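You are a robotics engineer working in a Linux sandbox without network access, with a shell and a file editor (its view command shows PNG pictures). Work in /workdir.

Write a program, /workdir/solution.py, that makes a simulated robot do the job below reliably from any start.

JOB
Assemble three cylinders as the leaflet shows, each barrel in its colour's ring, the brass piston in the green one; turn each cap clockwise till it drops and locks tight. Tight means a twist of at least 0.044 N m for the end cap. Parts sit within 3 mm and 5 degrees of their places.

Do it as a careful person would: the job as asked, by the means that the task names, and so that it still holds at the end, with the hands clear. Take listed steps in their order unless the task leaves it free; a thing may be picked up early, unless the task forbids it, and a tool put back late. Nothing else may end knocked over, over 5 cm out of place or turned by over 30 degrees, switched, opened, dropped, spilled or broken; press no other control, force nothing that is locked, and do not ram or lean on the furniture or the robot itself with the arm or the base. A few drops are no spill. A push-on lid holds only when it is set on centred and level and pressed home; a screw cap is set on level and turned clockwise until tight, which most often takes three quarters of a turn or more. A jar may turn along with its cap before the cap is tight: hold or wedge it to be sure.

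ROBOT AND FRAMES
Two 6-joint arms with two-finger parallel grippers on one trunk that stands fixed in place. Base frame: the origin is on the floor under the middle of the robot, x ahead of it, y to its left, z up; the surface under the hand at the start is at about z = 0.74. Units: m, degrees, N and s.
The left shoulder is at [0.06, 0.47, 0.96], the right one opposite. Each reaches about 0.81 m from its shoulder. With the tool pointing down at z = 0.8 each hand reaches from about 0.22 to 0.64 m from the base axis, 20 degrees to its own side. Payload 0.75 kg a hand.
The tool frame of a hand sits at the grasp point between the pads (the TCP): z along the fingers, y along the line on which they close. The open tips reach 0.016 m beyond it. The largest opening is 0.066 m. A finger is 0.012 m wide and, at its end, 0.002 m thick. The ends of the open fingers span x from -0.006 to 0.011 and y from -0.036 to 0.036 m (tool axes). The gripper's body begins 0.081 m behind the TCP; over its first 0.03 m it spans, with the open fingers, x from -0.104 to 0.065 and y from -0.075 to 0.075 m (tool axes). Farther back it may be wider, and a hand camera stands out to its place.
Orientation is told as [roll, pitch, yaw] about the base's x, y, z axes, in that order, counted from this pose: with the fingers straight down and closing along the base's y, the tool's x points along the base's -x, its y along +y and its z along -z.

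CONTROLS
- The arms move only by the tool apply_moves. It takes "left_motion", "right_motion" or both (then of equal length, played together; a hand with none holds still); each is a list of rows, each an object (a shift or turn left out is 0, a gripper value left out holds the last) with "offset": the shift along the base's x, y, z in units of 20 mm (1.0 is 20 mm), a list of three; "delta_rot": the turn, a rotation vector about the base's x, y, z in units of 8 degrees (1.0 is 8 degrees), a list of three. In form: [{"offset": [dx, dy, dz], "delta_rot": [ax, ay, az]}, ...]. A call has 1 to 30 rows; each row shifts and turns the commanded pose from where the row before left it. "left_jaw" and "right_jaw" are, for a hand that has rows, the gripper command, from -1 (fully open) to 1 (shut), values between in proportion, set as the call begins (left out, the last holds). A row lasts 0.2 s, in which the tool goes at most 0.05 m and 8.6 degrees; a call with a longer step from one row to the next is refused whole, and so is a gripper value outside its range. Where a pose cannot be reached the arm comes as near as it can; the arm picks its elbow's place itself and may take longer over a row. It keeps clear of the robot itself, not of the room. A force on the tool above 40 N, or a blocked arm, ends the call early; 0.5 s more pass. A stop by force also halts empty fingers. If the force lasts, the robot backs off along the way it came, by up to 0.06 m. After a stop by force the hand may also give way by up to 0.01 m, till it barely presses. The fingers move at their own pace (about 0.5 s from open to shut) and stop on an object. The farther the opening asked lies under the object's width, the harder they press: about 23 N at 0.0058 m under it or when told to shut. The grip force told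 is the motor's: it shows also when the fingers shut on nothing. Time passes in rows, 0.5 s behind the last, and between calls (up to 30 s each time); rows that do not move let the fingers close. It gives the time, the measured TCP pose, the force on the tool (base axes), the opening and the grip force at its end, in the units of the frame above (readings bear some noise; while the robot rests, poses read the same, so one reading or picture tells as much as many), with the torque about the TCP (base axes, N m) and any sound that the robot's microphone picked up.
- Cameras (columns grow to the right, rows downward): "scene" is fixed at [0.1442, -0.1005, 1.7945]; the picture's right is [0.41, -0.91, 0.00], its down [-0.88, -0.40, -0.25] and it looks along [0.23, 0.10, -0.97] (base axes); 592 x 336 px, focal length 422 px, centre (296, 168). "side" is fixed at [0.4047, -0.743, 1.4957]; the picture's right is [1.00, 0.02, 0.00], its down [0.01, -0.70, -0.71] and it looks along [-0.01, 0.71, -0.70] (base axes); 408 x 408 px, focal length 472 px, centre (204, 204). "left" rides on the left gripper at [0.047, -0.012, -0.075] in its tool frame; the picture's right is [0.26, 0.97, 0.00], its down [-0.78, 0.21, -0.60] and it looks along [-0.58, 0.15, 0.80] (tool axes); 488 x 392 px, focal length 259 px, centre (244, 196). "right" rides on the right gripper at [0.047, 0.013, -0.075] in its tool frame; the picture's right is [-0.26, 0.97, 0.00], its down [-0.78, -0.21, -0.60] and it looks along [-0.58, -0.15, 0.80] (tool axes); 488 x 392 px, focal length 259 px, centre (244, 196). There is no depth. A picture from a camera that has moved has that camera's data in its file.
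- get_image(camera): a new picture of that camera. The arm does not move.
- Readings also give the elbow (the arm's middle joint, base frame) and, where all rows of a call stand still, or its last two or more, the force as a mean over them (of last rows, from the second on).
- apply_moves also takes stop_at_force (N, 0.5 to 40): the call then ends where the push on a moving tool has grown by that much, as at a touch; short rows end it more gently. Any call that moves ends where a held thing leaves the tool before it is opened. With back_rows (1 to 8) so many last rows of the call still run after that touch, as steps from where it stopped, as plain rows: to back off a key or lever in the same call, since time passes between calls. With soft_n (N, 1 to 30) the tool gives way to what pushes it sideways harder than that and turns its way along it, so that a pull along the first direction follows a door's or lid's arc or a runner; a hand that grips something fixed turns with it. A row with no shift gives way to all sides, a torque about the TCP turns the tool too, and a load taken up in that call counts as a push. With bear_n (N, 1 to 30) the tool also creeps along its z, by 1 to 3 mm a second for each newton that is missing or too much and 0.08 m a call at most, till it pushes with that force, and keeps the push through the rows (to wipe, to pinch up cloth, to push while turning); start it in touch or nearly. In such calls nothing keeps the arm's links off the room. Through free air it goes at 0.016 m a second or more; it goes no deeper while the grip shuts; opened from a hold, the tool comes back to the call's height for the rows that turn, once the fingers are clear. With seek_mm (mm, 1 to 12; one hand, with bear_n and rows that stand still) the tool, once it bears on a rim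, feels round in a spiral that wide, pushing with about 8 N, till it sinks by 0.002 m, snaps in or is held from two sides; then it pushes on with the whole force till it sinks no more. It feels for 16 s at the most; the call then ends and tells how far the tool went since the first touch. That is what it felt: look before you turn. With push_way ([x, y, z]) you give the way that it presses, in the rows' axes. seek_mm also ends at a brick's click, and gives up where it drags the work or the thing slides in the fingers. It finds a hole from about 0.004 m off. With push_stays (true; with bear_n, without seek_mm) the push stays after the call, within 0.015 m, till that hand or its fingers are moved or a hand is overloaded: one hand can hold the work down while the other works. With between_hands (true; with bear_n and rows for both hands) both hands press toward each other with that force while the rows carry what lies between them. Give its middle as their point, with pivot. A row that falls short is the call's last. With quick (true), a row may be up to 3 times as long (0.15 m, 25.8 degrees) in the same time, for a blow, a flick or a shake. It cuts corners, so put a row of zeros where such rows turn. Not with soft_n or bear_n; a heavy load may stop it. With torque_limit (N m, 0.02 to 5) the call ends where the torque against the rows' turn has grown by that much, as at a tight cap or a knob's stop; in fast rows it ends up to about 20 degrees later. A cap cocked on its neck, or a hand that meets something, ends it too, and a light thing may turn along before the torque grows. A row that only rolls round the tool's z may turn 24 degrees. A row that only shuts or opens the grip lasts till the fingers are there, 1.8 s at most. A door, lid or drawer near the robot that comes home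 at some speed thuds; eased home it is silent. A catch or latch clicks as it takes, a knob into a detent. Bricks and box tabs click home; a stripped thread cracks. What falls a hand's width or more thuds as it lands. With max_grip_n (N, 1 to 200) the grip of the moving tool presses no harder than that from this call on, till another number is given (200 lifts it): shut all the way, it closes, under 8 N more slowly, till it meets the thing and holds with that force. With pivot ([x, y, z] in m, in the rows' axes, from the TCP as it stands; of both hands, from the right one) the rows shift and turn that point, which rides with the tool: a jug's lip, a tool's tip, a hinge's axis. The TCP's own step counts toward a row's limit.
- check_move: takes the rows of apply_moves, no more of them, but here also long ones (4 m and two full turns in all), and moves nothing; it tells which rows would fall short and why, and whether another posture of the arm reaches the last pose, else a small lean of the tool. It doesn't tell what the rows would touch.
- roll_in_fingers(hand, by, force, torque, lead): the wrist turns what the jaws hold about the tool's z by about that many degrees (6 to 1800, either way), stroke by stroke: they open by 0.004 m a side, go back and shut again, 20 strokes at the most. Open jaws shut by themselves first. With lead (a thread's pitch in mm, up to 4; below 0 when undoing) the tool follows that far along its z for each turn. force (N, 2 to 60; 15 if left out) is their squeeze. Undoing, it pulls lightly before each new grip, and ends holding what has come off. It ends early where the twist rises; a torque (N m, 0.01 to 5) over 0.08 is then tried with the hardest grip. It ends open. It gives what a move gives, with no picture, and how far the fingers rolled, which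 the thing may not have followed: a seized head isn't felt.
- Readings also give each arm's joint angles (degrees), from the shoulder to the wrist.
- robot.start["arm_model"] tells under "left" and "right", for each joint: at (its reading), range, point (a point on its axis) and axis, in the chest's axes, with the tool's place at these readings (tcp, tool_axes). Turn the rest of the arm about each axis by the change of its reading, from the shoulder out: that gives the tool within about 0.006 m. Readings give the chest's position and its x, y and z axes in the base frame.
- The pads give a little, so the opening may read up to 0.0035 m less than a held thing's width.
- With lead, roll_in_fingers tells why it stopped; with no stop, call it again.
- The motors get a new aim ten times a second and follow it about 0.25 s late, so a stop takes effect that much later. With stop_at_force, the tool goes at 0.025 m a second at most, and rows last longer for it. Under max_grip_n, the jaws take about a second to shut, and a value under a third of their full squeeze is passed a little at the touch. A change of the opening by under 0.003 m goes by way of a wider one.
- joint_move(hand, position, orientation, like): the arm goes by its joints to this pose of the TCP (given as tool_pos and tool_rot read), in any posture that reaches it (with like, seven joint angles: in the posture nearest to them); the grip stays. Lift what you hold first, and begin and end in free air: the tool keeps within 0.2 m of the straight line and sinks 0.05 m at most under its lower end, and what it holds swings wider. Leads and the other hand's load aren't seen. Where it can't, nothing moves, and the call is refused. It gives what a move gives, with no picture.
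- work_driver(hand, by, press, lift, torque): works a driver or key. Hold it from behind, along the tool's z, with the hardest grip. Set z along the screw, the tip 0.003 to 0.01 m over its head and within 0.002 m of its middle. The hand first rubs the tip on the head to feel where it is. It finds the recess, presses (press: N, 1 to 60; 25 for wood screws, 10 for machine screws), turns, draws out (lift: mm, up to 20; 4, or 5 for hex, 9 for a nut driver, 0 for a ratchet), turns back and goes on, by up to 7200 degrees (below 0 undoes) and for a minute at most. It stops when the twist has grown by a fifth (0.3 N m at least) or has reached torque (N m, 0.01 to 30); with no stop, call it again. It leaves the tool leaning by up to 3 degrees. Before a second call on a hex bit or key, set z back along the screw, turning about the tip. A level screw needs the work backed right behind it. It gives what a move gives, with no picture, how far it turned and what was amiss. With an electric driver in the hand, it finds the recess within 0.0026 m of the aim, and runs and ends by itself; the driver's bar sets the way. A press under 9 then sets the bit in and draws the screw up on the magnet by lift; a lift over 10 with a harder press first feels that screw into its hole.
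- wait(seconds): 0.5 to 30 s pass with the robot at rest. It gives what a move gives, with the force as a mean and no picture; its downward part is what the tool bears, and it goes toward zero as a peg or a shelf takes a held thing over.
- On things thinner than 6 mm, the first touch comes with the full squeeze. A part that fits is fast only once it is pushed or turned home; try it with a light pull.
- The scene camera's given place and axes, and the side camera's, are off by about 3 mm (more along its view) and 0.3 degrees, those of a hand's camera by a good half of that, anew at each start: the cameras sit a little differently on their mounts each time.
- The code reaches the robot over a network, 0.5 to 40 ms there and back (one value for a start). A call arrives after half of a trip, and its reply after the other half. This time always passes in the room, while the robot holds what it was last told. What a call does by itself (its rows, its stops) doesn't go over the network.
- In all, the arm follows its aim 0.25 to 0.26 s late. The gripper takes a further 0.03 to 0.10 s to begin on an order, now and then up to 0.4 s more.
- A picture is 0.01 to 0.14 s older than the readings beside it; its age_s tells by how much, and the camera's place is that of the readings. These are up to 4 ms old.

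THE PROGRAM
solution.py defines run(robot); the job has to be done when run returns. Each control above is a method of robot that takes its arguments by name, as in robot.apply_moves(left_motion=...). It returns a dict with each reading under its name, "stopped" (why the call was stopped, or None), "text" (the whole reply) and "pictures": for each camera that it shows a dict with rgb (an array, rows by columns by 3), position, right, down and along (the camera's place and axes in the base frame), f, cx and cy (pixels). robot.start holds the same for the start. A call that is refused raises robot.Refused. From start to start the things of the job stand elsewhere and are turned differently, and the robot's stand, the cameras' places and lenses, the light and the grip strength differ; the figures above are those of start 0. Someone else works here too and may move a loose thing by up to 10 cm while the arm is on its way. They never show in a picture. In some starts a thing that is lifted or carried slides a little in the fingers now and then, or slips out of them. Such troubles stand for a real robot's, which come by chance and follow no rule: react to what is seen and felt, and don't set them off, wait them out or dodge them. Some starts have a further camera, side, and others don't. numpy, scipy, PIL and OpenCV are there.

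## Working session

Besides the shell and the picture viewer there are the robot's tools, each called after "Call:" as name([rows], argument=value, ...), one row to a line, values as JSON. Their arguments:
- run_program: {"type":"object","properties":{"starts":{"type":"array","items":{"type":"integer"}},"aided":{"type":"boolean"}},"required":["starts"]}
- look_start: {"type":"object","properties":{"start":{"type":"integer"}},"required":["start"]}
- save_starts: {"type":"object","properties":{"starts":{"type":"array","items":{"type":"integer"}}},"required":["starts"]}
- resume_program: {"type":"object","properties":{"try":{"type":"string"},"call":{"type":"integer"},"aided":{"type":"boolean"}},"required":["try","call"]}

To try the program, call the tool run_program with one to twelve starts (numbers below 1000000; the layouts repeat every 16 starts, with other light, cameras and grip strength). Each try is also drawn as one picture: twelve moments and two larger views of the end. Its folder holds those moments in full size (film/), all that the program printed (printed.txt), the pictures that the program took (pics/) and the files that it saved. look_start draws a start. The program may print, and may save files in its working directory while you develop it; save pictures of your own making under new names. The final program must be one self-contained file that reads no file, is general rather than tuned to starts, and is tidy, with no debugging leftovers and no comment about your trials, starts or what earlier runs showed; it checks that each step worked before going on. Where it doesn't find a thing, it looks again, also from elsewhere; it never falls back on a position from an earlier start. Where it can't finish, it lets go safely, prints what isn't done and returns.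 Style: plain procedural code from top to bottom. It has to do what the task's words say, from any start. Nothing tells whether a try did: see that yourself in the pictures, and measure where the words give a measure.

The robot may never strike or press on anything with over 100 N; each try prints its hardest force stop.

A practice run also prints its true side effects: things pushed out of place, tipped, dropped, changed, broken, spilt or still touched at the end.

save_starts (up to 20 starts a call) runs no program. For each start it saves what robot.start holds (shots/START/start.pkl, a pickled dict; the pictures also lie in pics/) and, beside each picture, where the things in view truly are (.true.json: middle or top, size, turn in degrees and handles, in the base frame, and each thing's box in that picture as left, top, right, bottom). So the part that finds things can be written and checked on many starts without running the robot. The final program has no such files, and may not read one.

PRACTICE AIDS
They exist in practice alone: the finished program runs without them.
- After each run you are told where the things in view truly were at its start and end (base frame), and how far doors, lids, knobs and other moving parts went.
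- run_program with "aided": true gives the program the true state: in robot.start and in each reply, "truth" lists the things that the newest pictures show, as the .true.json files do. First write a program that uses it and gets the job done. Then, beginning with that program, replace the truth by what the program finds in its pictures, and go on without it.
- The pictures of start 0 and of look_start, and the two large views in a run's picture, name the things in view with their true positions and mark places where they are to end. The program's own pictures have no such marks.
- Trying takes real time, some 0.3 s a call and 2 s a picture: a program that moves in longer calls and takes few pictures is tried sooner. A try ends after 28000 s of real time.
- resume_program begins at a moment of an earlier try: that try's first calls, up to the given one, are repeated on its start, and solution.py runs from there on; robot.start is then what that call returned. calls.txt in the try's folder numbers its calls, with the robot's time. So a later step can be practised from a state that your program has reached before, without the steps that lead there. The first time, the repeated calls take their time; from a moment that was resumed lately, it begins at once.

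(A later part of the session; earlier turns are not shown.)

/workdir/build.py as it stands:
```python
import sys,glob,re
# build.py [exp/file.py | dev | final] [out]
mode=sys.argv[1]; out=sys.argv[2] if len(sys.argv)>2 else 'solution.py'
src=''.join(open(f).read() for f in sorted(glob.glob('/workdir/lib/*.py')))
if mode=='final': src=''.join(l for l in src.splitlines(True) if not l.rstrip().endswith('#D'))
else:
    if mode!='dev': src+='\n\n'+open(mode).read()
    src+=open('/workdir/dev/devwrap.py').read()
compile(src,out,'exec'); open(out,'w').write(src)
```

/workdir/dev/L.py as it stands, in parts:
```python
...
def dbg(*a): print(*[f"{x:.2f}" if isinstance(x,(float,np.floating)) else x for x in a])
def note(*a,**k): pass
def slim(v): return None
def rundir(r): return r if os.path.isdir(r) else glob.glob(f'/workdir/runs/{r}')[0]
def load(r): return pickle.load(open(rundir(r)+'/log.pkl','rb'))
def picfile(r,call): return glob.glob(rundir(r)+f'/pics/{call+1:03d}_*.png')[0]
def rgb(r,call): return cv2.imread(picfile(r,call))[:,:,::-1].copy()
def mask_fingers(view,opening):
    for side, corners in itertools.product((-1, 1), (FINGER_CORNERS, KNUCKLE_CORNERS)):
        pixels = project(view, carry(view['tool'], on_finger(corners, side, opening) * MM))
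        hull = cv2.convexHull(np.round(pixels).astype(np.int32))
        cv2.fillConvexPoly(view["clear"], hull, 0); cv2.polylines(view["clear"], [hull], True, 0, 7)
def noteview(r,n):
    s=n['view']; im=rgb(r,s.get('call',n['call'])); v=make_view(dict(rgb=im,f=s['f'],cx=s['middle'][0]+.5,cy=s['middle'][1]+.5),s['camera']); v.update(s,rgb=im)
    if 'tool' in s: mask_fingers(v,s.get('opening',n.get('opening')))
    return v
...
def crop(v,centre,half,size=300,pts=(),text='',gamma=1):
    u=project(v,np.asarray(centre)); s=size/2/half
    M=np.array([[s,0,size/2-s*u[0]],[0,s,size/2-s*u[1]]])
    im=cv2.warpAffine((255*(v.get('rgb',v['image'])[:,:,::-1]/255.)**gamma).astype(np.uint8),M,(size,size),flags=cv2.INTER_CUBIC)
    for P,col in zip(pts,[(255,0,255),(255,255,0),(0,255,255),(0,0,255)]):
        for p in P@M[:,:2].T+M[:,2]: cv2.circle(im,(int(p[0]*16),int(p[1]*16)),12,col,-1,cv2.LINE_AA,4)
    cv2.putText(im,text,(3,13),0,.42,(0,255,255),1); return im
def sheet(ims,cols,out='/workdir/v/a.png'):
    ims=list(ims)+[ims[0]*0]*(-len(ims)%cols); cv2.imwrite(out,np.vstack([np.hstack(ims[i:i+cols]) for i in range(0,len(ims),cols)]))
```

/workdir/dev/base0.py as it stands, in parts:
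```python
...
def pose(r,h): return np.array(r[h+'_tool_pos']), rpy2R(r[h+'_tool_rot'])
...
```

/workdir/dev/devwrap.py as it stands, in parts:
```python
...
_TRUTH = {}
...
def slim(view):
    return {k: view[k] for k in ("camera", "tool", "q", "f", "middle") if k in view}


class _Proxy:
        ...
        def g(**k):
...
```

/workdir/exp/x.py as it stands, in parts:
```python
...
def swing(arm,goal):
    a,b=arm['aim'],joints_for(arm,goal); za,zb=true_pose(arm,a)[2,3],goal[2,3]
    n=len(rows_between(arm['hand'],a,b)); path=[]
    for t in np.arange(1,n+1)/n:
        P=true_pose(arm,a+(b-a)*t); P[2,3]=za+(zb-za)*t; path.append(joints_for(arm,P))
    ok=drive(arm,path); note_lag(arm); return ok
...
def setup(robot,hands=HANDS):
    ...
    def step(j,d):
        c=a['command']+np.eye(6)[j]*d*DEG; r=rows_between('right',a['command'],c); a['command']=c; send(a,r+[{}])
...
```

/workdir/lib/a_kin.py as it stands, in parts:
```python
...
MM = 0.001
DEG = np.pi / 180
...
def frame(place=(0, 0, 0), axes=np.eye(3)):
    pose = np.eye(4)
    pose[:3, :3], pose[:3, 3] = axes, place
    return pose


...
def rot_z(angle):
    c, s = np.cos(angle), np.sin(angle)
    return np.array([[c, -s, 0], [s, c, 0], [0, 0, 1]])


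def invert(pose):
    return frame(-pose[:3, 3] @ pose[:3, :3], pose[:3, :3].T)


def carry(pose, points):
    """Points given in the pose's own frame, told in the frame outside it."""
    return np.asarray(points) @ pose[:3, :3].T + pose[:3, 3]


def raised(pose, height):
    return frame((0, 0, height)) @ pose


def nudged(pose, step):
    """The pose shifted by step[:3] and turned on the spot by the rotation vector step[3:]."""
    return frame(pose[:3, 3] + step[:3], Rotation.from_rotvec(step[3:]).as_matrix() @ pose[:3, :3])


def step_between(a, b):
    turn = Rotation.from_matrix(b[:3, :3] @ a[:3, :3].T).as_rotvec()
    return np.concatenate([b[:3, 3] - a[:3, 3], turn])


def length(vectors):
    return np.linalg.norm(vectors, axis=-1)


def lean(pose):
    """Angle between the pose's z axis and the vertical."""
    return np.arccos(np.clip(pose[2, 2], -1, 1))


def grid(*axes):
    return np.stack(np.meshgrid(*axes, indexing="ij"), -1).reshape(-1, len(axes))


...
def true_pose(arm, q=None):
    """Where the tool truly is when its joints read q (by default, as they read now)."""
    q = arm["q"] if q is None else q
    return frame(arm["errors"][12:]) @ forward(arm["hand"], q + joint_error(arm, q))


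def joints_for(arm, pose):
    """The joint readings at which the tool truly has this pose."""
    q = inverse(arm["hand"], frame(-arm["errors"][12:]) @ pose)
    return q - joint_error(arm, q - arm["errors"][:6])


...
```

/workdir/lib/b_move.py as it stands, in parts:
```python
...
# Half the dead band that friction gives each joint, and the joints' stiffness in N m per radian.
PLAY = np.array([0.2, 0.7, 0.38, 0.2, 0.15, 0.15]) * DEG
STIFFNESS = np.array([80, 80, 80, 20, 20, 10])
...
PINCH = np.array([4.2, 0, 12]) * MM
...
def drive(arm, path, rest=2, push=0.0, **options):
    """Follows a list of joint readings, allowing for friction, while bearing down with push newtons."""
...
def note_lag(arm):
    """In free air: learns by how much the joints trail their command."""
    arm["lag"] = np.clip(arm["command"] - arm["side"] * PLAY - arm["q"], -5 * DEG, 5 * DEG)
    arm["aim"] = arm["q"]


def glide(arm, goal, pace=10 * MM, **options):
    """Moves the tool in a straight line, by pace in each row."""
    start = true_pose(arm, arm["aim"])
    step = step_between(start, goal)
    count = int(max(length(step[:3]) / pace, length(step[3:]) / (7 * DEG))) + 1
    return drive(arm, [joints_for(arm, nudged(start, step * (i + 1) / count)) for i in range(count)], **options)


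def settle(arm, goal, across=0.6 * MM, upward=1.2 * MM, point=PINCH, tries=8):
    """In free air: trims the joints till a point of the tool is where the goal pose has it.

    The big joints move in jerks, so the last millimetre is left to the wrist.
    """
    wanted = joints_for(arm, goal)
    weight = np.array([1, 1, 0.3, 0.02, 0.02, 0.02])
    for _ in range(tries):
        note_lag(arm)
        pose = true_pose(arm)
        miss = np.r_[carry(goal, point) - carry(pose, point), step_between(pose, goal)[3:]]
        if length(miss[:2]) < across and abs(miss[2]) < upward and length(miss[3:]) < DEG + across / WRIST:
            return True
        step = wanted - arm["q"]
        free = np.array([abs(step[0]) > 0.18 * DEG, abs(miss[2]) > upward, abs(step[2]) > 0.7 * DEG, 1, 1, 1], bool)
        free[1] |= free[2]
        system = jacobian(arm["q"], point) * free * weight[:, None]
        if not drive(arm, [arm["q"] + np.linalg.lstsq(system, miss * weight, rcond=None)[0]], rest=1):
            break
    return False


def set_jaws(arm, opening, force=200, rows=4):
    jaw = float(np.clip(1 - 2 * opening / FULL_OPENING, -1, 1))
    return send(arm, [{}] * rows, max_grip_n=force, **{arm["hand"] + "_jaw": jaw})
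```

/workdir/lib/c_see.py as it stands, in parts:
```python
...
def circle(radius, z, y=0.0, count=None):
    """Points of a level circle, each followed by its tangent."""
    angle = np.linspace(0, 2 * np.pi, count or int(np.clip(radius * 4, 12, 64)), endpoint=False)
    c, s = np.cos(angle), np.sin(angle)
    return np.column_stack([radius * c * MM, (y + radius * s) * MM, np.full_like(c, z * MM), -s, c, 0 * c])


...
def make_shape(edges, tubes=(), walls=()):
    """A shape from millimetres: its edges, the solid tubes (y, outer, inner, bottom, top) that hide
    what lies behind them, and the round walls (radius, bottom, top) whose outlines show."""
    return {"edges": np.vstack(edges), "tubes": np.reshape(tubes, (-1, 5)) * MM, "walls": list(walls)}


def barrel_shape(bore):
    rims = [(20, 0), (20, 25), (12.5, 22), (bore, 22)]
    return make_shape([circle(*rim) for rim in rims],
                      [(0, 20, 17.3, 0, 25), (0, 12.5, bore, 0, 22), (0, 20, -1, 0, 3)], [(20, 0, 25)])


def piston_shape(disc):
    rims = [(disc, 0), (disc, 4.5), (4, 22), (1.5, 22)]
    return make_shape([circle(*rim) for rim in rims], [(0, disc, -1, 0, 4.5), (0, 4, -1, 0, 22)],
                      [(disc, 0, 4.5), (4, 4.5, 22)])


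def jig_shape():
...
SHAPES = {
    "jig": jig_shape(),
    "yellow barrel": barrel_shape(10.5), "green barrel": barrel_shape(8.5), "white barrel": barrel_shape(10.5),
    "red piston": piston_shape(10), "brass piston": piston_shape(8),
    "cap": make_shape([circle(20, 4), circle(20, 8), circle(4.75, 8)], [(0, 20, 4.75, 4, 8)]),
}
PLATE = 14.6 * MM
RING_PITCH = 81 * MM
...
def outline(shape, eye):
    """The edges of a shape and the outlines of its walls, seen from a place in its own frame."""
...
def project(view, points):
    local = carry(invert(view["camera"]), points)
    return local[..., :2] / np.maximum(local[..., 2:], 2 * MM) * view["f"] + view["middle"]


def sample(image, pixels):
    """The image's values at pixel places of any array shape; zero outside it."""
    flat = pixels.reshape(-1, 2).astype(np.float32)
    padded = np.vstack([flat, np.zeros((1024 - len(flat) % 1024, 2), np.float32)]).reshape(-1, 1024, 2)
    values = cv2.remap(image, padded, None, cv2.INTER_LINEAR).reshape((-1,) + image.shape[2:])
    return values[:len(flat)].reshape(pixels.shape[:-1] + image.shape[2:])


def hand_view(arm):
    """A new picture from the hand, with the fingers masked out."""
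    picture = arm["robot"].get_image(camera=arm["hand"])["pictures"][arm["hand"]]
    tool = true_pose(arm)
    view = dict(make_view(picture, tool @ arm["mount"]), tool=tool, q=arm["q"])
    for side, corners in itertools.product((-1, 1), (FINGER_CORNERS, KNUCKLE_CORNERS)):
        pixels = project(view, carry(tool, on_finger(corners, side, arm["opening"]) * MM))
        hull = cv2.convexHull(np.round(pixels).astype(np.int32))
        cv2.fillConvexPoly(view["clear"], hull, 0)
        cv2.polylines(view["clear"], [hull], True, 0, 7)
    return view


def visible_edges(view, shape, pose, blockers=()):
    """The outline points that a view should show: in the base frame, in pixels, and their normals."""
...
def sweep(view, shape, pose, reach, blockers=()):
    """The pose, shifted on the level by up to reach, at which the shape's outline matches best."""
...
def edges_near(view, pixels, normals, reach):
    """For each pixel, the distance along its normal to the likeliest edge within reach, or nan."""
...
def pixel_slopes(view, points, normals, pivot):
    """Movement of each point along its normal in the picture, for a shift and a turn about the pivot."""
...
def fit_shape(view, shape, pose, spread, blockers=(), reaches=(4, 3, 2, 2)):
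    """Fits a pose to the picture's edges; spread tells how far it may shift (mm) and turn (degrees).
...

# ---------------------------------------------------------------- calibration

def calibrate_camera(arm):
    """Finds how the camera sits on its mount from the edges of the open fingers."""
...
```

View /workdir/v/a.png

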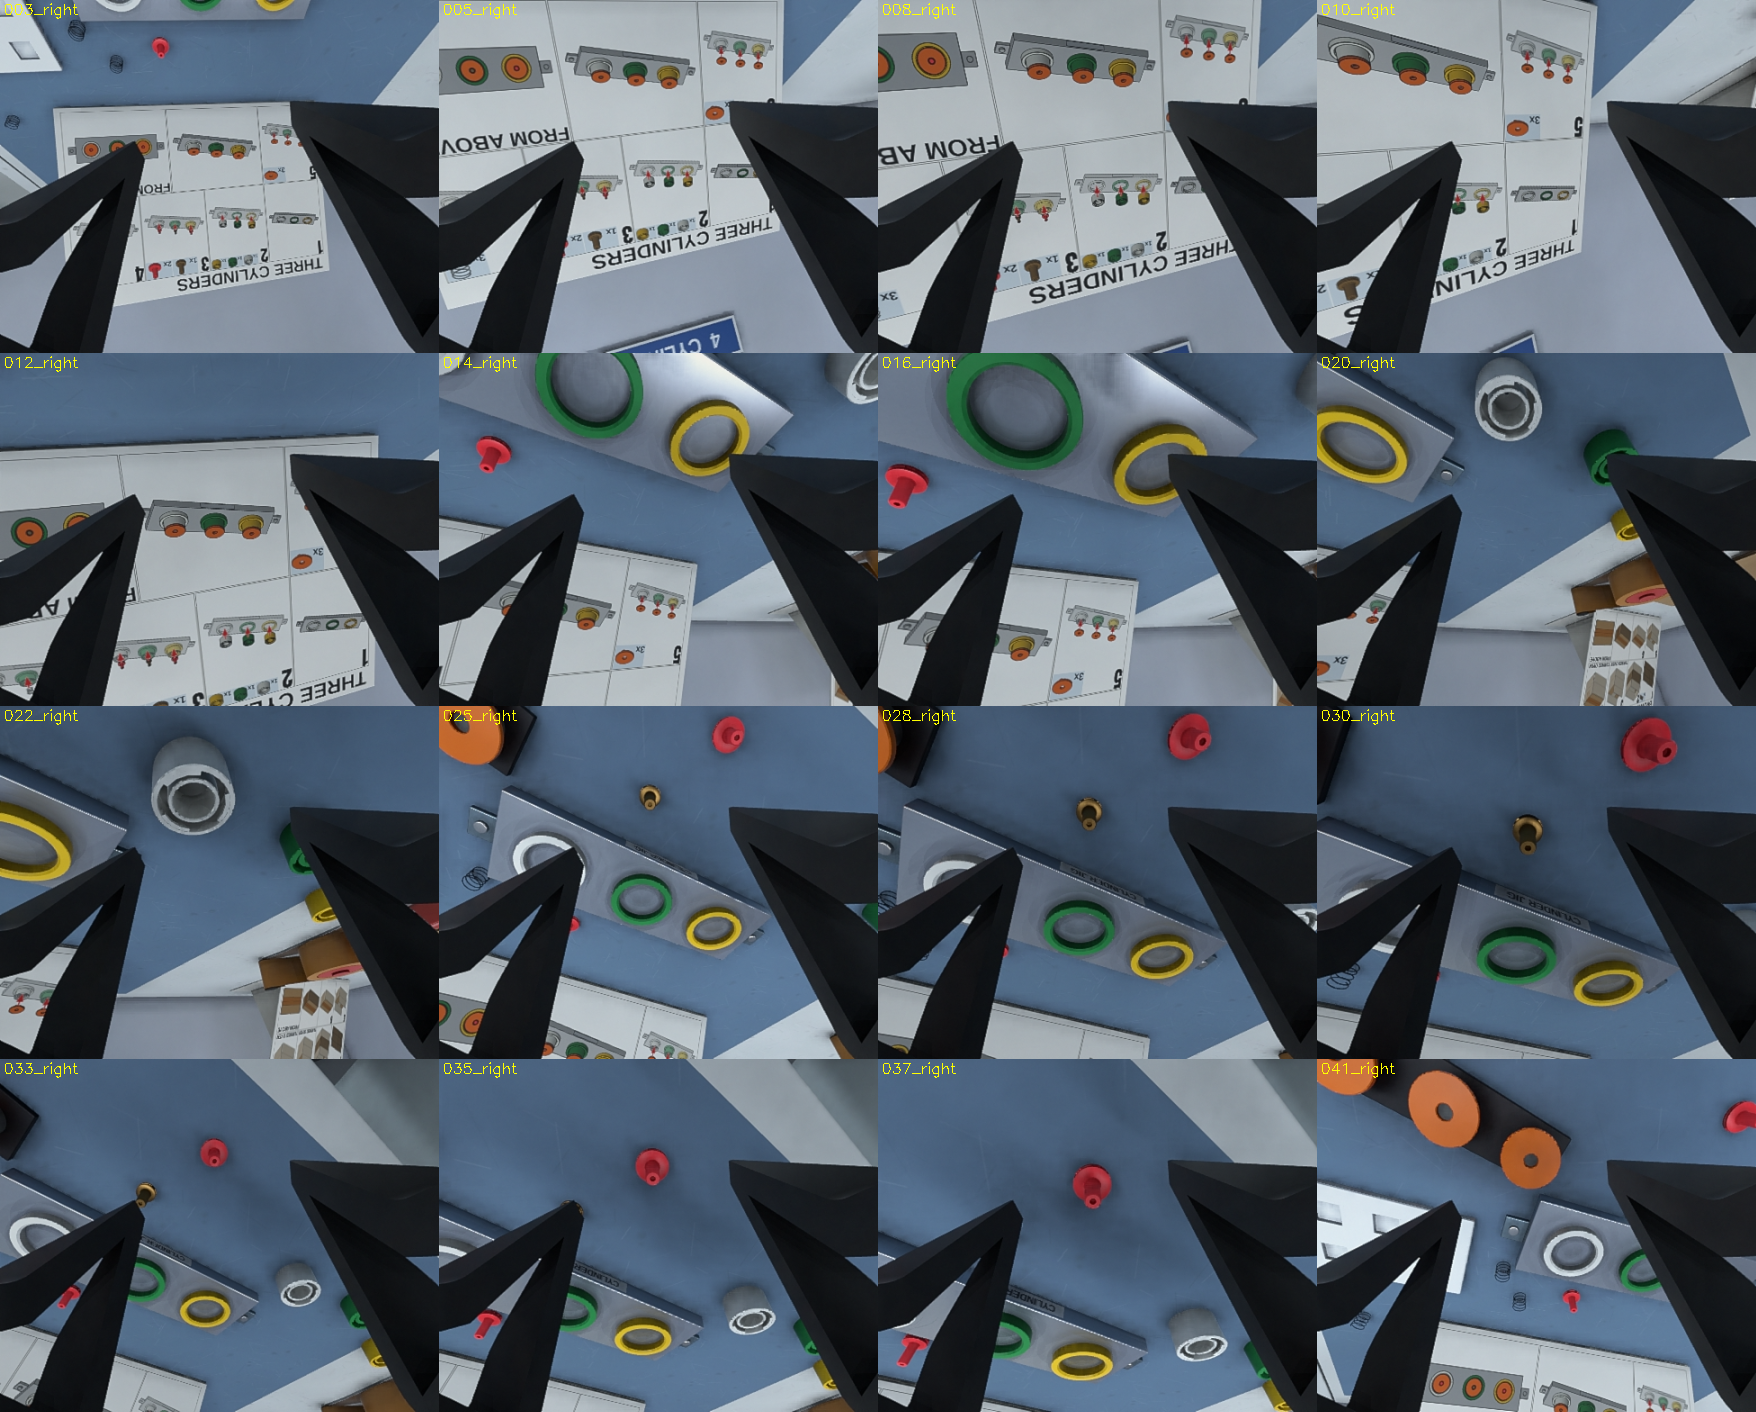

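```bash
cd /workdir; rm -f v/a.png; ls runs/007_start0/pics/*.png | wc -l; ls runs/004_start0/pics/*.png | wc -l; grep -c get_image runs/007_start0/calls.txt runs/004_start0/calls.txt; ls runs/007_start0/pics/*.png | tail -4; df -h . | tail -1; du -sh runs/007_start0
```

```text
51
138
runs/007_start0/calls.txt:47
runs/004_start0/calls.txt:134
runs/007_start0/pics/368_left.png
runs/007_start0/pics/379_left.png
runs/007_start0/pics/391_left.png
runs/007_start0/pics/394_left.png
/dev/vda        252G  1.9G   80G   3% /
20M	runs/007_start0
```

```bash
cd /workdir/dev; python3 - <<'E'
s=open('L.py').read()
s=s.replace("def picfile(r,call): return glob.glob(rundir(r)+f'/pics/{call+1:03d}_*.png')[0]","""_PF={}
def picfile(r,call):
    if r not in _PF:
        F=sorted((f for f in glob.glob(rundir(r)+'/pics/*.png') if '/000_' not in f),key=lambda f:int(os.path.basename(f).split('_')[0]))
        _PF[r]=dict(zip([i+1 for i,l in enumerate(load(r)['log']) if l[0]=='get_image'][::-1],F[::-1]))
    return _PF[r][call]""")
open('L.py','w').write(s)
from L import *
D=load('007_start0'); ims=[]
N=[n for n in D['notes'] if n['dz']<.02 or n['fl']==0]
seen={}
for n in N:
    key=(tuple(n['c']),n['fl']); seen[key]=n
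for n in seen.values():
    v=noteview('007_start0',n); c=n['c']+[-.004,-.008,0]
    ims.append(crop(v,c,n['t']['size'][0]*1500+14,300,text=f"{n['name']} {n['call']}",gamma=.7))
print(len(ims)); sheet(ims,6)
E
```

```text
19
```

View /workdir/v/a.png

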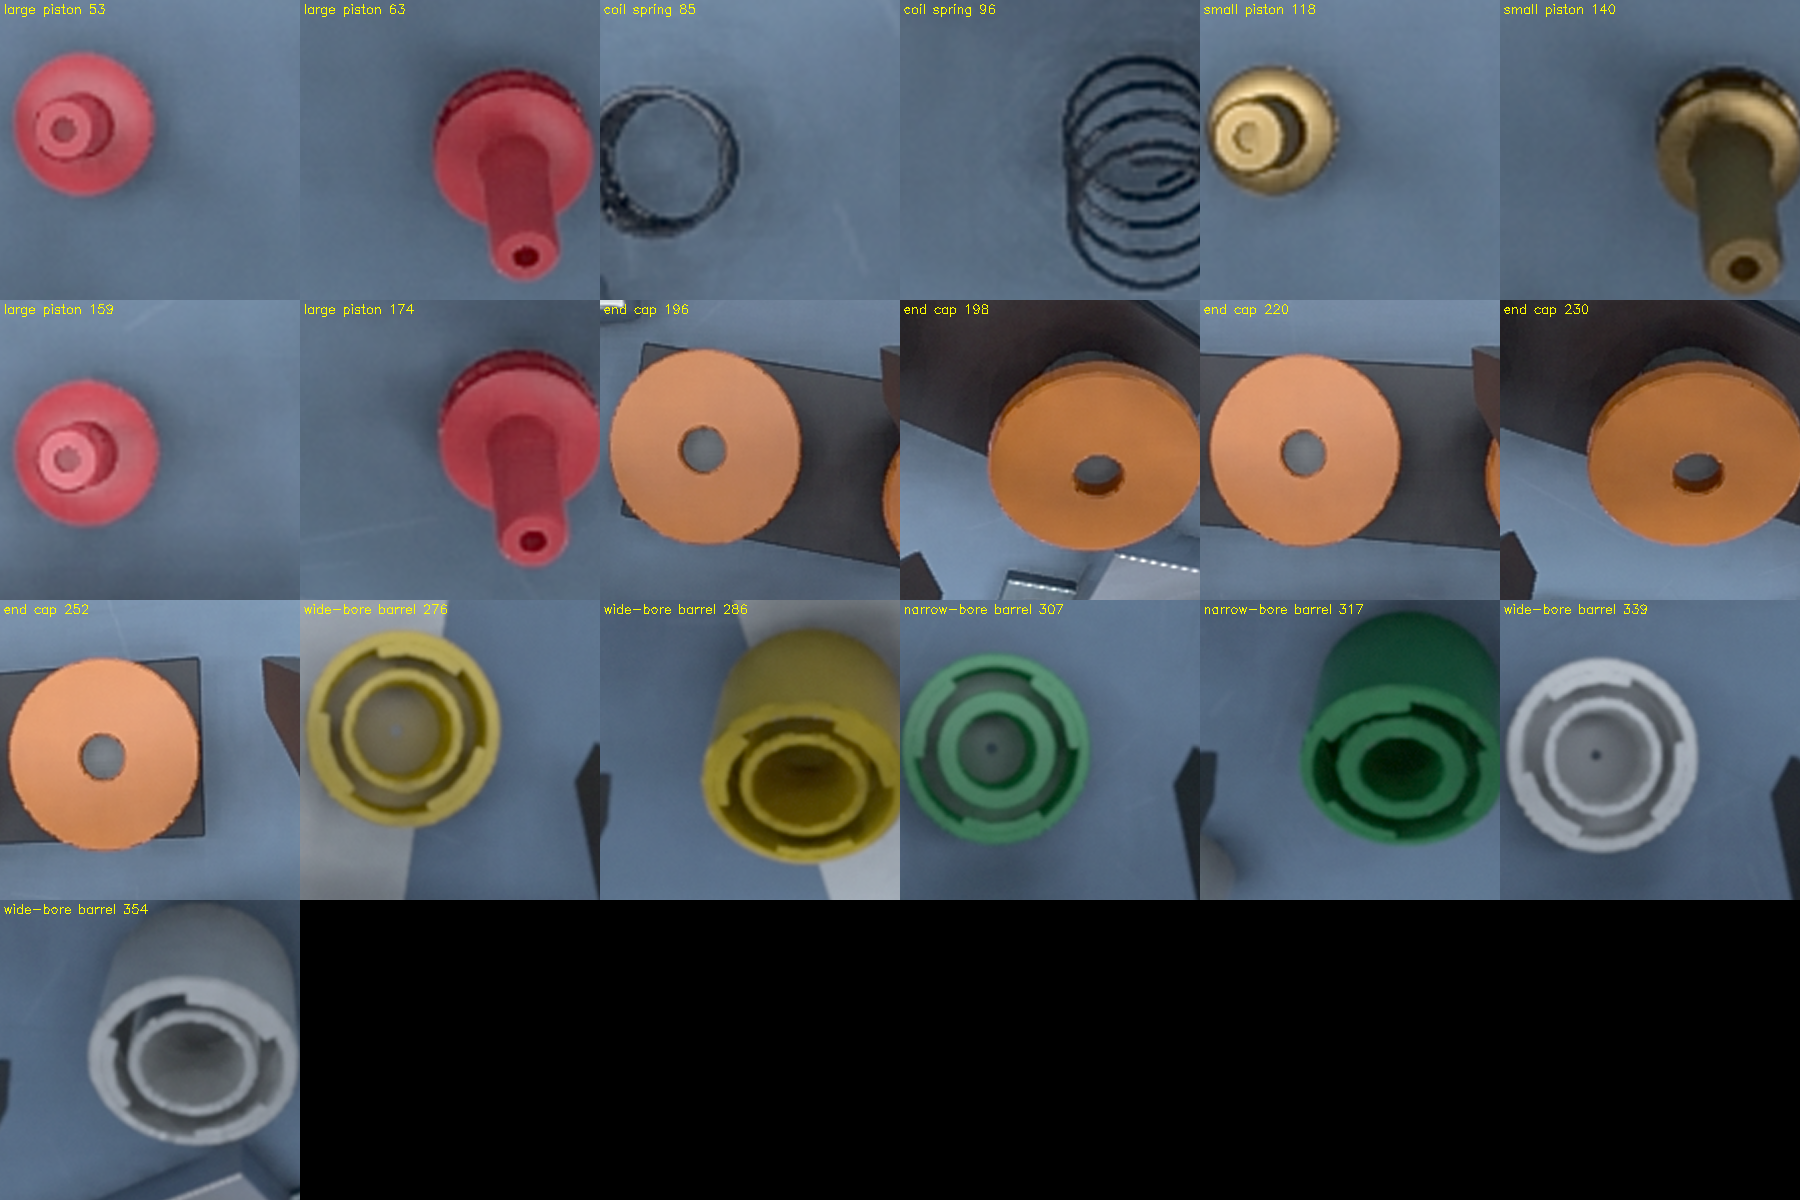

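```bash
cd /workdir/dev; rm -f ../v/a.png; cat > t9.py <<'E'
from L import *
from scipy.optimize import minimize
D=load('007_start0')
def kind(n):
    if 'barrel' in n['name']: return 'green barrel' if 'narrow' in n['name'] else 'white barrel'
    return {'large piston':'red piston','small piston':'brass piston','end cap':'cap','coil spring':'spring'}[n['name']]
def bar(d): ro,h,rt,rb,ht=d; return make_shape([circle(r,z,0,48) for r,z in[(ro,0),(ro,h),(rt,ht),(rb,ht)]],[(0,ro,17.3,0,h),(0,rt,rb,0,ht),(0,ro,-1,0,3)],[(ro,0,25)])
def pis(d): ro,h,hd,rr,rh=d; return make_shape([circle(r,z,0,n) for r,z,n in[(ro,0,40),(ro,hd,40),(rr,h,20),(rh,h,12)]],[(0,ro,-1,0,hd),(0,rr,-1,0,h)],[(ro,0,4),(rr,4.5,22)])
def cap(d): ro,h,hd,rh=d; return make_shape([circle(r,z,0,n) for r,z,n in[(ro,hd,60),(ro,h,60),(rh,h,20)]],[(0,ro,rh,hd,h)])
M={'white barrel':(bar,[20,25,12.5,10.5,24]),'green barrel':(bar,[20,25,12.5,8.5,24]),'red piston':(pis,[10,22,4.5,4,1.5]),'brass piston':(pis,[8,22,4.5,4,1.5]),'cap':(cap,[20,8,4,4.75])}
ims=[]
for k,(f,d) in M.items():
    d=np.array(d,float); V=[]
    for n in D['notes']:
        if kind(n)==k:
            v=noteview('007_start0',n); v['p0']=frame(n['c']-[0,0,n['t']['size'][2]/2]); v['p0'][2,3]=round(v['p0'][2,3],2); v['p1']=sweep(v,f(d),v['p0'],.012); v['n']=n; V.append(v)
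    for it in range(5):
        H=np.eye(len(d))*1e-3; g=np.zeros(len(d))
        for v in V:
            v['p'],v['s'],_=fit_shape(v,f(d),v['p1'],(5,5,1,.4,.4,.01))
            eye=carry(invert(v['p']),v['camera'][:3,3]); E=outline(f(d),eye); P=carry(v['p'],E[:,:3])
            pts,px,nm=visible_edges(v,f(d),v['p']); idx=[np.argmin(length(P-p)) for p in pts]
            o=edges_near(v,px,nm,2); ok=np.isfinite(o); w=1/(1+(o[ok]/.6)**2)
            Jd=np.array([((project(v,carry(v['p'],outline(f(d+.01*e),eye)[idx,:3]))-px)*nm).sum(1)/.01 for e in np.eye(len(d))]).T[ok]
            Jx=pixel_slopes(v,pts,nm,v['p'][:3,3])[ok]; Pr=np.diag(1/(np.array((5,5,1,.4,.4,.01))*U)**2)
            A=np.linalg.inv(Jx.T@(w[:,None]*Jx)+Pr); B=Jd.T@(w[:,None]*Jx)
            H+=Jd.T@(w[:,None]*Jd)-B@A@B.T; g+=Jd.T@(w*o[ok])-B@A@(Jx.T@(w*o[ok])-Pr@step_between(v['p1'],v['p']))
        H[0,0]+=1e9*(it<3); d+=np.linalg.solve(H,g)
        if it in(2,4): print(k,d)
    for v in V[:8]: print('   ',v['n']['fl'],round(v['s'],2),step_between(v['p0'],v['p'])/U,v['n']['t'].get('yaw'))
    for v in V[1:4:2]: ims.append(crop(v,carry(v['p'],(0,0,.011)),d[0]*3+14,300,[visible_edges(v,f(d),v['p'])[1]],gamma=.7))
    if 'barrel' in k:
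      for v in V[1::4]:
        a=np.arange(120)*DEG+v['n']['t']['yaw']*DEG; r=np.arange(7,21.1,.5)
        S=sum(sample(v['image'][:,:,1],project(v,carry(v['p'],np.stack(np.broadcast_arrays(r[:,None]*np.cos(a+j*120*DEG),r[:,None]*np.sin(a+j*120*DEG),25),-1)*MM))) for j in range(3))/3
        print('  ang',S[18,::4].astype(int)); j=S[18].argmax(); i=S[18].argmin(); print('  rad7',S[:,j].astype(int),'\n      ',S[:,i].astype(int))
def helix(x,n=200):
    t=np.linspace(0,1,n); a=x[2]+t*x[3]*2*np.pi
    return np.stack([x[0]+x[4]*np.cos(a),x[1]+x[4]*np.sin(a),x[5]+(x[6]-x[5])*t],1)*MM
for n in D['notes']:
    if kind(n)=='spring' and not n['fl']:
        v=noteview('007_start0',n); g=cv2.GaussianBlur(v['image'].mean(2),(0,0),.6); c=np.r_[n['c'][:2],.74]
        f=lambda x:sample(g,project(v,c+helix(x))).mean()
        x=min(([a,b,p,s*4.5,7,.5,15.5] for a in range(-8,2) for b in range(-4,5) for p in np.arange(0,6.28,.5) for s in(-1,1)),key=f)
        x=minimize(f,x,method='Powell').x; print('spring',x,x[2]/DEG,n['t']['yaw'],f(x))
        ims.append(crop(v,c+[x[0]*MM,x[1]*MM,.008],36,300,[project(v,c+helix(x,90))],gamma=.7))
sheet(ims,6)
E
python3 t9.py; python3 -c "
from L import *
print(load('007_start0')['notes'][0]['t'])"
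```

```text
white barrel [20.   25.81 12.59 10.43 23.97]
white barrel [20.46 24.72 12.84 10.63 22.88]
    1 1.0 [-2.25  4.38 -0.61 -0.   -0.   -0.  ] 66.0
    1 0.95 [-1.25  4.61  0.19 -0.02  0.01  0.  ] 66.0
    0 0.9 [-0.84  3.77  0.63 -0.02 -0.29  0.  ] 66.0
    1 1.0 [-3.33  4.53 -0.37 -0.01 -0.01 -0.  ] 67.0
    1 1.0 [-2.48  4.28  0.27  0.01 -0.   -0.  ] 67.0
    0 0.94 [-1.77  3.41  0.17 -0.12 -0.34 -0.  ] 67.0
    0 0.93 [-2.49  3.32  0.63 -0.06 -0.3  -0.  ] 67.0
  ang [ 47  46  45  43  41  71 101 106 106 103  97 102 107 108 107 101 106 111 111 109  89  48  48  51  52  53  53  52  50  48]
  rad7 [ 57  54  51  50  50  54  65  86 107 118 111  88  57  40  35  37  50  82 111 122 123 121 119 120 122 120 111  97  88] 
       [ 62  60  56  54  55  58  68  86 106 116 109  87  67  57  55  53  50  45  41  41  50  70  96 115 121 119 107  90  78]
  ang [ 51  49  45  44  46  78 114 118 118 115 112 113 118 117 116 114 116 116 117 114  93  47  43  44  45  47  49  52  57  57]
  rad7 [ 52  55  60  66  71  74  75  76  76  79  84  81  70  58  52  53  69  96 118 126 126 125 124 126 126 122 110  89  70] 
       [ 54  56  59  65  72  79  84  84  79  72  68  67  65  61  51  43  40  40  42  48  62  85 109 122 126 121 108  90  75]
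green barrel [20.   24.63 12.57  8.59 23.16]
green barrel [20.18 24.36 12.66  8.65 22.93]
    1 0.99 [-3.01  5.26 -0.47 -0.01  0.01 -0.  ] 6.0
    1 0.99 [-2.11  5.43 -0.05 -0.01  0.02  0.  ] 6.0
    0 0.81 [-2.09  4.77  0.99 -0.09 -0.21  0.  ] 6.0
  ang [35 35 35 36 36 61 85 88 89 87 85 88 90 89 87 83 84 86 86 83 66 34 33 34 34 34 34 35 35 35]
  rad7 [36 39 48 64 82 93 95 96 95 93 83 65 48 40 38 39 49 71 90 97 97 95 94 96 96 92 79 65 57] 
       [37 39 47 64 81 92 94 94 93 92 84 69 53 44 42 40 38 35 32 32 38 55 76 90 92 88 78 66 59]
red piston [10.   21.86  4.32  3.69  1.51]
red piston [10.12 21.84  4.15  3.57  1.52]
    1 0.99 [-3.86  2.3  -0.35 -0.01 -0.02 -0.  ] -131.0
    1 0.98 [-3.99  2.78 -0.34 -0.03 -0.08  0.  ] -131.0
    0 0.82 [-3.4   2.73 -0.41 -0.01 -0.   -0.  ] -131.0
    1 0.97 [-4.19  1.66 -0.09 -0.01 -0.04 -0.  ] 85.0
    1 0.98 [-4.22  1.58  0.38 -0.03 -0.02  0.  ] 85.0
    0 0.84 [-3.14  1.75  0.36 -0.04  0.05 -0.  ] 85.0
    0 0.82 [-3.14  1.61  0.75 -0.12 -0.02 -0.  ] 85.0
brass piston [ 8.   21.8   4.06  3.85  1.47]
brass piston [ 7.78 21.94  4.41  3.75  1.45]
    1 0.69 [-3.58  2.61 -0.26  0.06 -0.05 -0.  ] -68.0
    1 0.8 [-3.58  2.81 -0.58  0.08 -0.05  0.  ] -68.0
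    0 0.81 [-3.53  1.92  0.02 -0.09  0.02 -0.  ] -68.0
    0 0.75 [-3.61  2.16  0.26 -0.06  0.03  0.  ] -68.0
cap [20.    9.44  6.27  4.94]
cap [20.06  9.09  5.91  4.97]
    1 1.0 [-3.38  1.14 -0.41 -0.01 -0.   -0.  ] -102.0
    1 0.99 [-3.35  1.57 -0.03 -0.04  0.   -0.  ] -102.0
    0 0.88 [-4.87  0.8   0.08  0.12 -0.   -0.  ] -102.0
    1 1.0 [-3.    1.27  0.14  0.01 -0.01 -0.  ] -67.0
    1 1.0 [-3.1   1.66  0.34  0.01 -0.02  0.  ] -67.0
    0 0.84 [-4.59  0.71 -0.04  0.06  0.04 -0.  ] -67.0
    1 1.0 [-2.65  1.37  0.15 -0.01 -0.   -0.  ] -32.0
    1 0.99 [-2.7   1.95 -0.22  0.01  0.01  0.  ] -32.0
spring [-4.06  0.94  1.54  4.57  6.97  0.94 15.24] 87.9920905865916 28.0 35.114037
spring [-4.16  0.93  1.7   4.53  7.    1.08 15.32] 97.5329769082547 28.0 36.199844
{'name': 'large piston', 'centre': [0.331, -0.089, 0.751], 'size': [0.02, 0.02, 0.022], 'yaw': -131.0, 'tilt': 0, 'foot_top_z': [0.74, 0.762]}
```

```bash
cd /workdir; cat > dev/ed.py <<'E'
def sub(f,a,b,n=1):
    f=f if '/' in f else __import__('glob').glob(f'/workdir/lib/{f}*.py')[0]
    s=open(f).read(); assert s.count(a)>=1,('missing',a[:70]); assert n!=1 or s.count(a)==1,('many',a[:70]); open(f,'w').write(s.replace(a,b))
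def func(f,name,new):
    import re
    f=__import__('glob').glob(f'/workdir/lib/{f}*.py')[0]; s=open(f).read()
    m=re.search(r'^def %s\(.*?(?=\n\n\n|\Z)'%name,s,re.S|re.M); assert m,name
    e=m.end(); t=new.strip('\n')
    s=s[:m.start()]+t+(s[e:] or '\n') if t else s[:m.start()-3]+(s[e:] or '\n')
    open(f,'w').write(s)
E
cd dev; python3 - <<'E'
from ed import *
sub('b','[0.2, 0.7, 0.38, 0.2, 0.15, 0.15]','[0.17, 0.48, 0.28, 0.1, 0.12, 0.1]')
sub('b','across=0.6 * MM, upward=1.2 * MM, point=PINCH, tries=8','across=0.9 * MM, upward=1.6 * MM, point=PINCH, tries=6')
sub('b','arm["q"] + np.linalg.lstsq(system, miss * weight, rcond=None)[0]','arm["q"] + 0.8 * np.linalg.lstsq(system, miss * weight, rcond=None)[0]')
sub('b','abs(step[0]) > 0.18 * DEG','abs(step[0]) > 0.22 * DEG')
func('c','barrel_shape','''
def barrel_shape(bore):
    rims = [(20, 0), (20, 25), (12.55, 23.4), (bore, 23.4)]
    return make_shape([circle(*rim) for rim in rims],
                      [(0, 20, 17.7, 0, 25), (0, 12.55, bore, 0, 23.4), (0, 20, -1, 0, 3)], [(20, 0, 25)])
''')
func('c','piston_shape','''
def piston_shape(disc):
    rims = [(disc, 0), (disc, 4.2), (3.75, 22), (1.5, 22)]
    return make_shape([circle(*rim) for rim in rims], [(0, disc, -1, 0, 4.2), (0, 3.75, -1, 0, 22)],
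                      [(disc, 0, 4.2), (3.75, 4.2, 22)])
''')
sub('c','''    "cap": make_shape([circle(20, 4), circle(20, 8), circle(4.75, 8)], [(0, 20, 4.75, 4, 8)]),
}''','''    "spring": make_shape([circle(7.5, 0), circle(7.5, 16)], [(0, 7.7, 6.3, 0, 16)], [(7.5, 0, 16)]),
    "cap": make_shape([circle(20, 5), circle(20, 8), circle(5, 8)], [(0, 20, 5, 5, 8)]),
}
COIL = np.array([(7 * np.cos(9 * np.pi * t), 7 * np.sin(9 * np.pi * t), 0.8 + 14.4 * t)
                 for t in np.linspace(0, 1, 91)]) * MM''')
sub('c','''

# ---------------------------------------------------------------- calibration''','''

def darkness(view, size):
    """How much darker each pixel is than its surroundings, for things thinner than size pixels."""
    if size not in view:
        bright = view["image"] @ np.float32([0.15, 0.35, 0.5])
        disc = cv2.getStructuringElement(cv2.MORPH_ELLIPSE, (size, size))
        around = cv2.morphologyEx(bright, cv2.MORPH_CLOSE, disc)
        view[size] = (around - bright) / (around + 12) * view["clear"]
    return view[size]


def coil_match(view, pose):
    """Correlation between the dark lines in the picture and a spring drawn at this pose."""
    middle = carry(pose, (0, 0, 8 * MM))
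    scale = view["f"] * MM / max(carry(invert(view["camera"]), middle)[2], 0.05)
    half = int(14 * scale) + 2
    corner = np.round(project(view, middle)).astype(int) - half
    window = np.s_[corner[1]:corner[1] + 2 * half, corner[0]:corner[0] + 2 * half]
    clear = view["clear"][window] > 0
    if corner.min() < 0 or clear.shape != (2 * half, 2 * half) or clear.mean() < 0.4:
        return 0.0
    drawn = np.zeros((6 * half, 6 * half), np.uint8)
    wire = np.round(((project(view, carry(pose, COIL)) - corner) * 3 + 1) * 16).astype(np.int32)
    cv2.polylines(drawn, [wire], False, 255, max(1, round(3 * scale - 1)), cv2.LINE_AA, 4)
    drawn = cv2.resize(drawn, clear.shape, interpolation=cv2.INTER_AREA).astype(np.float32)
    a, b = cv2.GaussianBlur(drawn, (0, 0), 0.9)[clear], darkness(view, 4 * int(1.5 * scale) + 5)[window][clear]
    return float(np.mean((a - a.mean()) * b) / ((a.std() + 1) * np.hypot(b.std(), 0.02)))


def fit_spring(view, pose, spread, reach):
    """Fits a spring's pose within reach of a guess; gives the pose and how well it matches."""
    scale = view["f"] * MM / length(pose[:3, 3] - view["camera"][:3, 3])
    steps = np.arange(-reach, reach + 1e-6, 1.2 * MM / scale)
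    shifts = grid(steps, steps, [0])
    guesses = []
    for angle in np.arange(0, 360, 45) * DEG:
        turned = pose @ frame(axes=rot_z(angle))
        dark = sample(darkness(view, 4 * int(1.5 * scale) + 5), project(view, carry(turned, COIL) + shifts[:, None]))
        guesses.append(frame(shifts[np.sqrt(dark).mean(1).argmax()]) @ turned)
    guess = max(guesses, key=lambda p: coil_match(view, p)) @ frame((0, 0, 8 * MM))
    spread = np.r_[np.array(spread) * np.repeat([MM, DEG], 3), 10]

    def placed(x):
        return nudged(guess, x[:6]) @ frame((0, 0, -8 * MM), rot_z(x[6]))

    def merit(x):
        return coil_match(view, placed(x)) - 0.004 * np.sum((x / spread) ** 2)

    ray = guess[:3, 3] - view["camera"][:3, 3]
    moves = np.vstack([np.diag(np.minimum(spread, [0.6 * MM] * 3 + [4 * DEG] * 3 + [25 * DEG])),
                       np.r_[2 * MM * ray / length(ray), np.zeros(4)]])
    best = np.zeros(7)
    for size in (1, 1, 1, 1, 0.5, 0.5, 0.5, 0.25, 0.25):
        for move in moves * size:
            best = max((best, best + move, best - move), key=merit)
    return placed(best), coil_match(view, placed(best))


def locate(view, kind, pose, reach, spread, blockers=()):
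    """A part's pose near a guess, and how sure the match is, from 0 to 1."""
    if kind == "spring":
        return fit_spring(view, pose, spread, reach)
    return fit_shape(view, SHAPES[kind], sweep(view, SHAPES[kind], pose, reach, blockers), spread, blockers)[:2]


# ---------------------------------------------------------------- calibration''')
sub('c','tool=tool, q=arm["q"])','tool=tool, q=arm["q"])\n    view.update(call=len(_LOG), opening=arm["opening"])  #D')
sub('/workdir/dev/devwrap.py','"f", "middle")','"f", "middle", "call", "opening")')
E
cd ..; cat exp/e1.py > exp/e2.py; cat >> exp/e2.py <<'E'
TIPS=np.array([(9.3,0,16),(-1,0,16)])*MM
GRIP={'barrel':(14,40,25),'piston':(13.5,7.5,22),'spring':(8.5,15,16),'cap':(4.5,40,8)}
def tru(p,key):
    c=[t for t in _TRUTH['last'] if key in t['name'] and 'stand' not in t['name']]
    if not c: return None
    t=min(c,key=lambda t:length(np.array(t['centre'])-p)); return f"{key} {t['centre']} yaw {t['yaw']} tilt {t['tilt']}"
def state(a,tag):
    r=a['reply'];h=a['hand']; dbg(tag,'pinch',carry(true_pose(a),PINCH)*1000,'F',r[h+'_force'],'T',r[h+'_torque'],'w',a['opening']*1000,r[h+'_grip_force'],r['text'].split('chest axes')[1].split('\n',1)[1:])
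def over(a,g,z=.86):
    P=true_pose(a); glide(a,raised(P,max(0,z-P[2,3])),pace=.02); swing(a,raised(g,z-g[2,3])); glide(a,g); note_lag(a)
def held(a,kind,v):
    p,s=locate(dict(v,camera=a['mount']),kind,a['held'],2*MM,(3,1,3,1,5,1))
    dbg(' held',s,step_between(a['held'],p)/np.repeat([MM,DEG],3),'lean',lean(v['tool']@p)/DEG,tru(v['tool'][:3,3],kind.split()[-1])); a['held']=p
    note('held',view=slim(v),fits=[(kind,v['tool']@p)])
def pick(a,kind,c,off,tilt,fl,force=200,dz=0):
    tip,w,H=GRIP[kind.split()[-1]]; P=frame(c); R=at(a,c,off,tilt,fl)[:3,:3]
    goal=lambda:frame(P[:3,3]+(0,0,(tip+dz)*MM+((PINCH-TIPS)@R[2]).max())-R@PINCH,R)
    set_jaws(a,min(w+16,54)*MM)
    over(a,raised(goal(),.04))
    for up in(.04,(H-tip+6)*MM):
        if up<.04: glide(a,raised(goal(),up))
        v=hand_view(a); p,s=locate(v,kind,P,12*MM if up==.04 else 3*MM,(5,5,1,.4,.4,.01)); dbg('pick',kind,s,step_between(P,p)[:3]*1000); P=frame(p[:3,3]); note('pick',view=slim(v),fits=[(kind,p)])
    n=len(_LOG); settle(a,raised(goal(),up),upward=3*MM); glide(a,goal(),pace=3*MM); ok=settle(a,goal(),upward=(.6 if kind=='cap' else 1.3)*MM,tries=10)
    dbg(' at grip',ok,len(_LOG)-n,step_between(goal(),true_pose(a))/np.repeat([MM,DEG],3))
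    set_jaws(a,0,force,rows=8); state(a,' closed')
    a['held']=invert(true_pose(a))@P; a['held'][1,3]=0
    glide(a,raised(goal(),.035)); note_lag(a); held(a,kind,hand_view(a))
def put(a,kind,jig,ring,mouth,depth,off,tilt,fl,others,release=True):
    seat=carry(jig,(0,ring*RING_PITCH,mouth*MM)); R=at(a,seat,off,tilt,fl)[:3,:3]
    def goal():
        ax=R@a['held'][:3,2]; Q=Rotation.from_rotvec(np.cross(ax,(0,0,1))).as_matrix()@R
        return frame(seat-Q@a['held'][:3,3],Q)
    over(a,raised(goal(),.025))
    for up in(.025,.006):
        if up<.02: glide(a,raised(goal(),up),pace=5*MM)
        v=hand_view(a); held(a,kind,v); B=[(SHAPES[k],p) for k,p in others]+[(SHAPES[kind],v['tool']@a['held'])]
        J,s,info=fit_shape(v,SHAPES['jig'],sweep(v,SHAPES['jig'],jig,3*MM,B),(2,2,1,.3,.3,.3),B)
        new=carry(J,(0,ring*RING_PITCH,mouth*MM)); dbg(' jig',s,(new-seat)*1000); seat=new; fits=[('jig',J)]
        if others:
            k=others[0][0]; b,s,_=fit_shape(v,SHAPES[k],J@frame((0,ring*RING_PITCH,0)),(.5,.5,.1,.05,.05,.01),B[-1:]); new=carry(b,(0,0,mouth*MM)); dbg(' barrel',s,(new-seat)*1000); seat=new; fits.append((k,b))
        note('put',view=slim(v),fits=fits)
    pt=a['held'][:3,3]; where=lambda:(carry(true_pose(a),pt)-seat)*1000
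    n=len(_LOG); settle(a,raised(goal(),.005),across=.6*MM,upward=2.5*MM,point=pt); dbg(' above',len(_LOG)-n,where())
    low=raised(goal(),-depth*MM); glide(a,low,pace=2*MM); dbg(' down',where())
    drive(a,[a['aim']]*3,push=[.4,.8,1.2]) if where()[2]>-2 else None
    for rad in(1,2,3):
        if where()[2]<-2: break
        drive(a,[joints_for(a,frame((rad*MM*np.cos(t),rad*MM*np.sin(t),0))@low) for t in np.arange(12)*np.pi/4]+[joints_for(a,low)],push=1.2); dbg(' wiggle',rad,where())
    state(a,' in'); v=hand_view(a); held(a,kind,v)
    if release:
        set_jaws(a,(GRIP[kind.split()[-1]][1]+5)*MM); glide(a,raised(goal(),.03)); note_lag(a); v=hand_view(a); dbg(' result',tru(seat,kind.split()[-1])); note('result',view=slim(v),fits=[],at=seat)
    return seat
E
cat exp/e2.py > exp/x.py; cat >> exp/x.py <<'E'
def run(robot):
    arms,jig,truth=setup(robot,['right']); a=arms['right']
    pick(a,'white barrel',(.385,.062,.74),-25,25,1); put(a,'white barrel',jig,-1,7.8,7.8,-25,25,1,[])
    O=[('white barrel',jig@frame((0,-RING_PITCH,0)))]
    pick(a,'red piston',(.328,-.087,.74),-25,20,1); put(a,'red piston',jig,-1,23.4,10,-25,20,1,O)
    pick(a,'spring',(.560,-.184,.74),-25,20,1,8); put(a,'spring',jig,-1,25,7,-25,20,1,O)
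    pick(a,'cap',(.395,-.221,.76),45,10,0); seat=put(a,'cap',jig,-1,25,5,45,10,0,O,False)
    def turn(deg,push):
        P=true_pose(a,a['aim']); c=carry(P,a['held'][:3,3])
        drive(a,[joints_for(a,frame(c)@frame(axes=rot_z(-t*DEG))@frame(-c)@P) for t in np.linspace(0,deg,4)[1:]],push=push)
    for i in range(18):
        turn(10,2); state(a,'turn %d'%(10*i+10)); v=hand_view(a); dbg('     ',tru(seat,'cap'),tru(seat,'barrel')); note('turn',view=slim(v),fits=[],at=seat)
    set_jaws(a,.054); glide(a,raised(true_pose(a),.06)); hand_view(a)
E
python3 build.py exp/x.py
cat > dev/show.py <<'E'
from L import *
# show.py run [from to] [half] [tags]
r=sys.argv[1]; lo,hi=(int(sys.argv[2]),int(sys.argv[3])) if len(sys.argv)>3 else (0,1e9); half=int(sys.argv[4]) if len(sys.argv)>4 else 80; tags=sys.argv[5:]
by={}
for n in load(r)['notes']:
    if 'view' in n and lo<=n['view']['call']<=hi and (not tags or n['tag'] in tags): by.setdefault(n['view']['call'],[]).append(n)
ims=[]
for c,ns in by.items():
    v=noteview(r,ns[0]); F=[f for n in ns for f in n.get('fits',[])]
    at=ns[0].get('at'); at=carry(F[0][1],(0,0,.01)) if at is None else at
    pts=[project(v,carry(p,COIL[::2])) if k=='spring' else visible_edges(v,SHAPES[k],p,[(SHAPES[j],q) for j,q in F if j!=k])[1][::2] for k,p in F]
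    ims.append(crop(v,at,half,int(os.environ.get('S',250)),pts if not os.environ.get('RAW') else [],f"{c} {ns[0]['tag']}",gamma=.75))
print(len(ims)); sheet(ims[:36],min(6,len(ims)))
E
```

```text
(no output)
```

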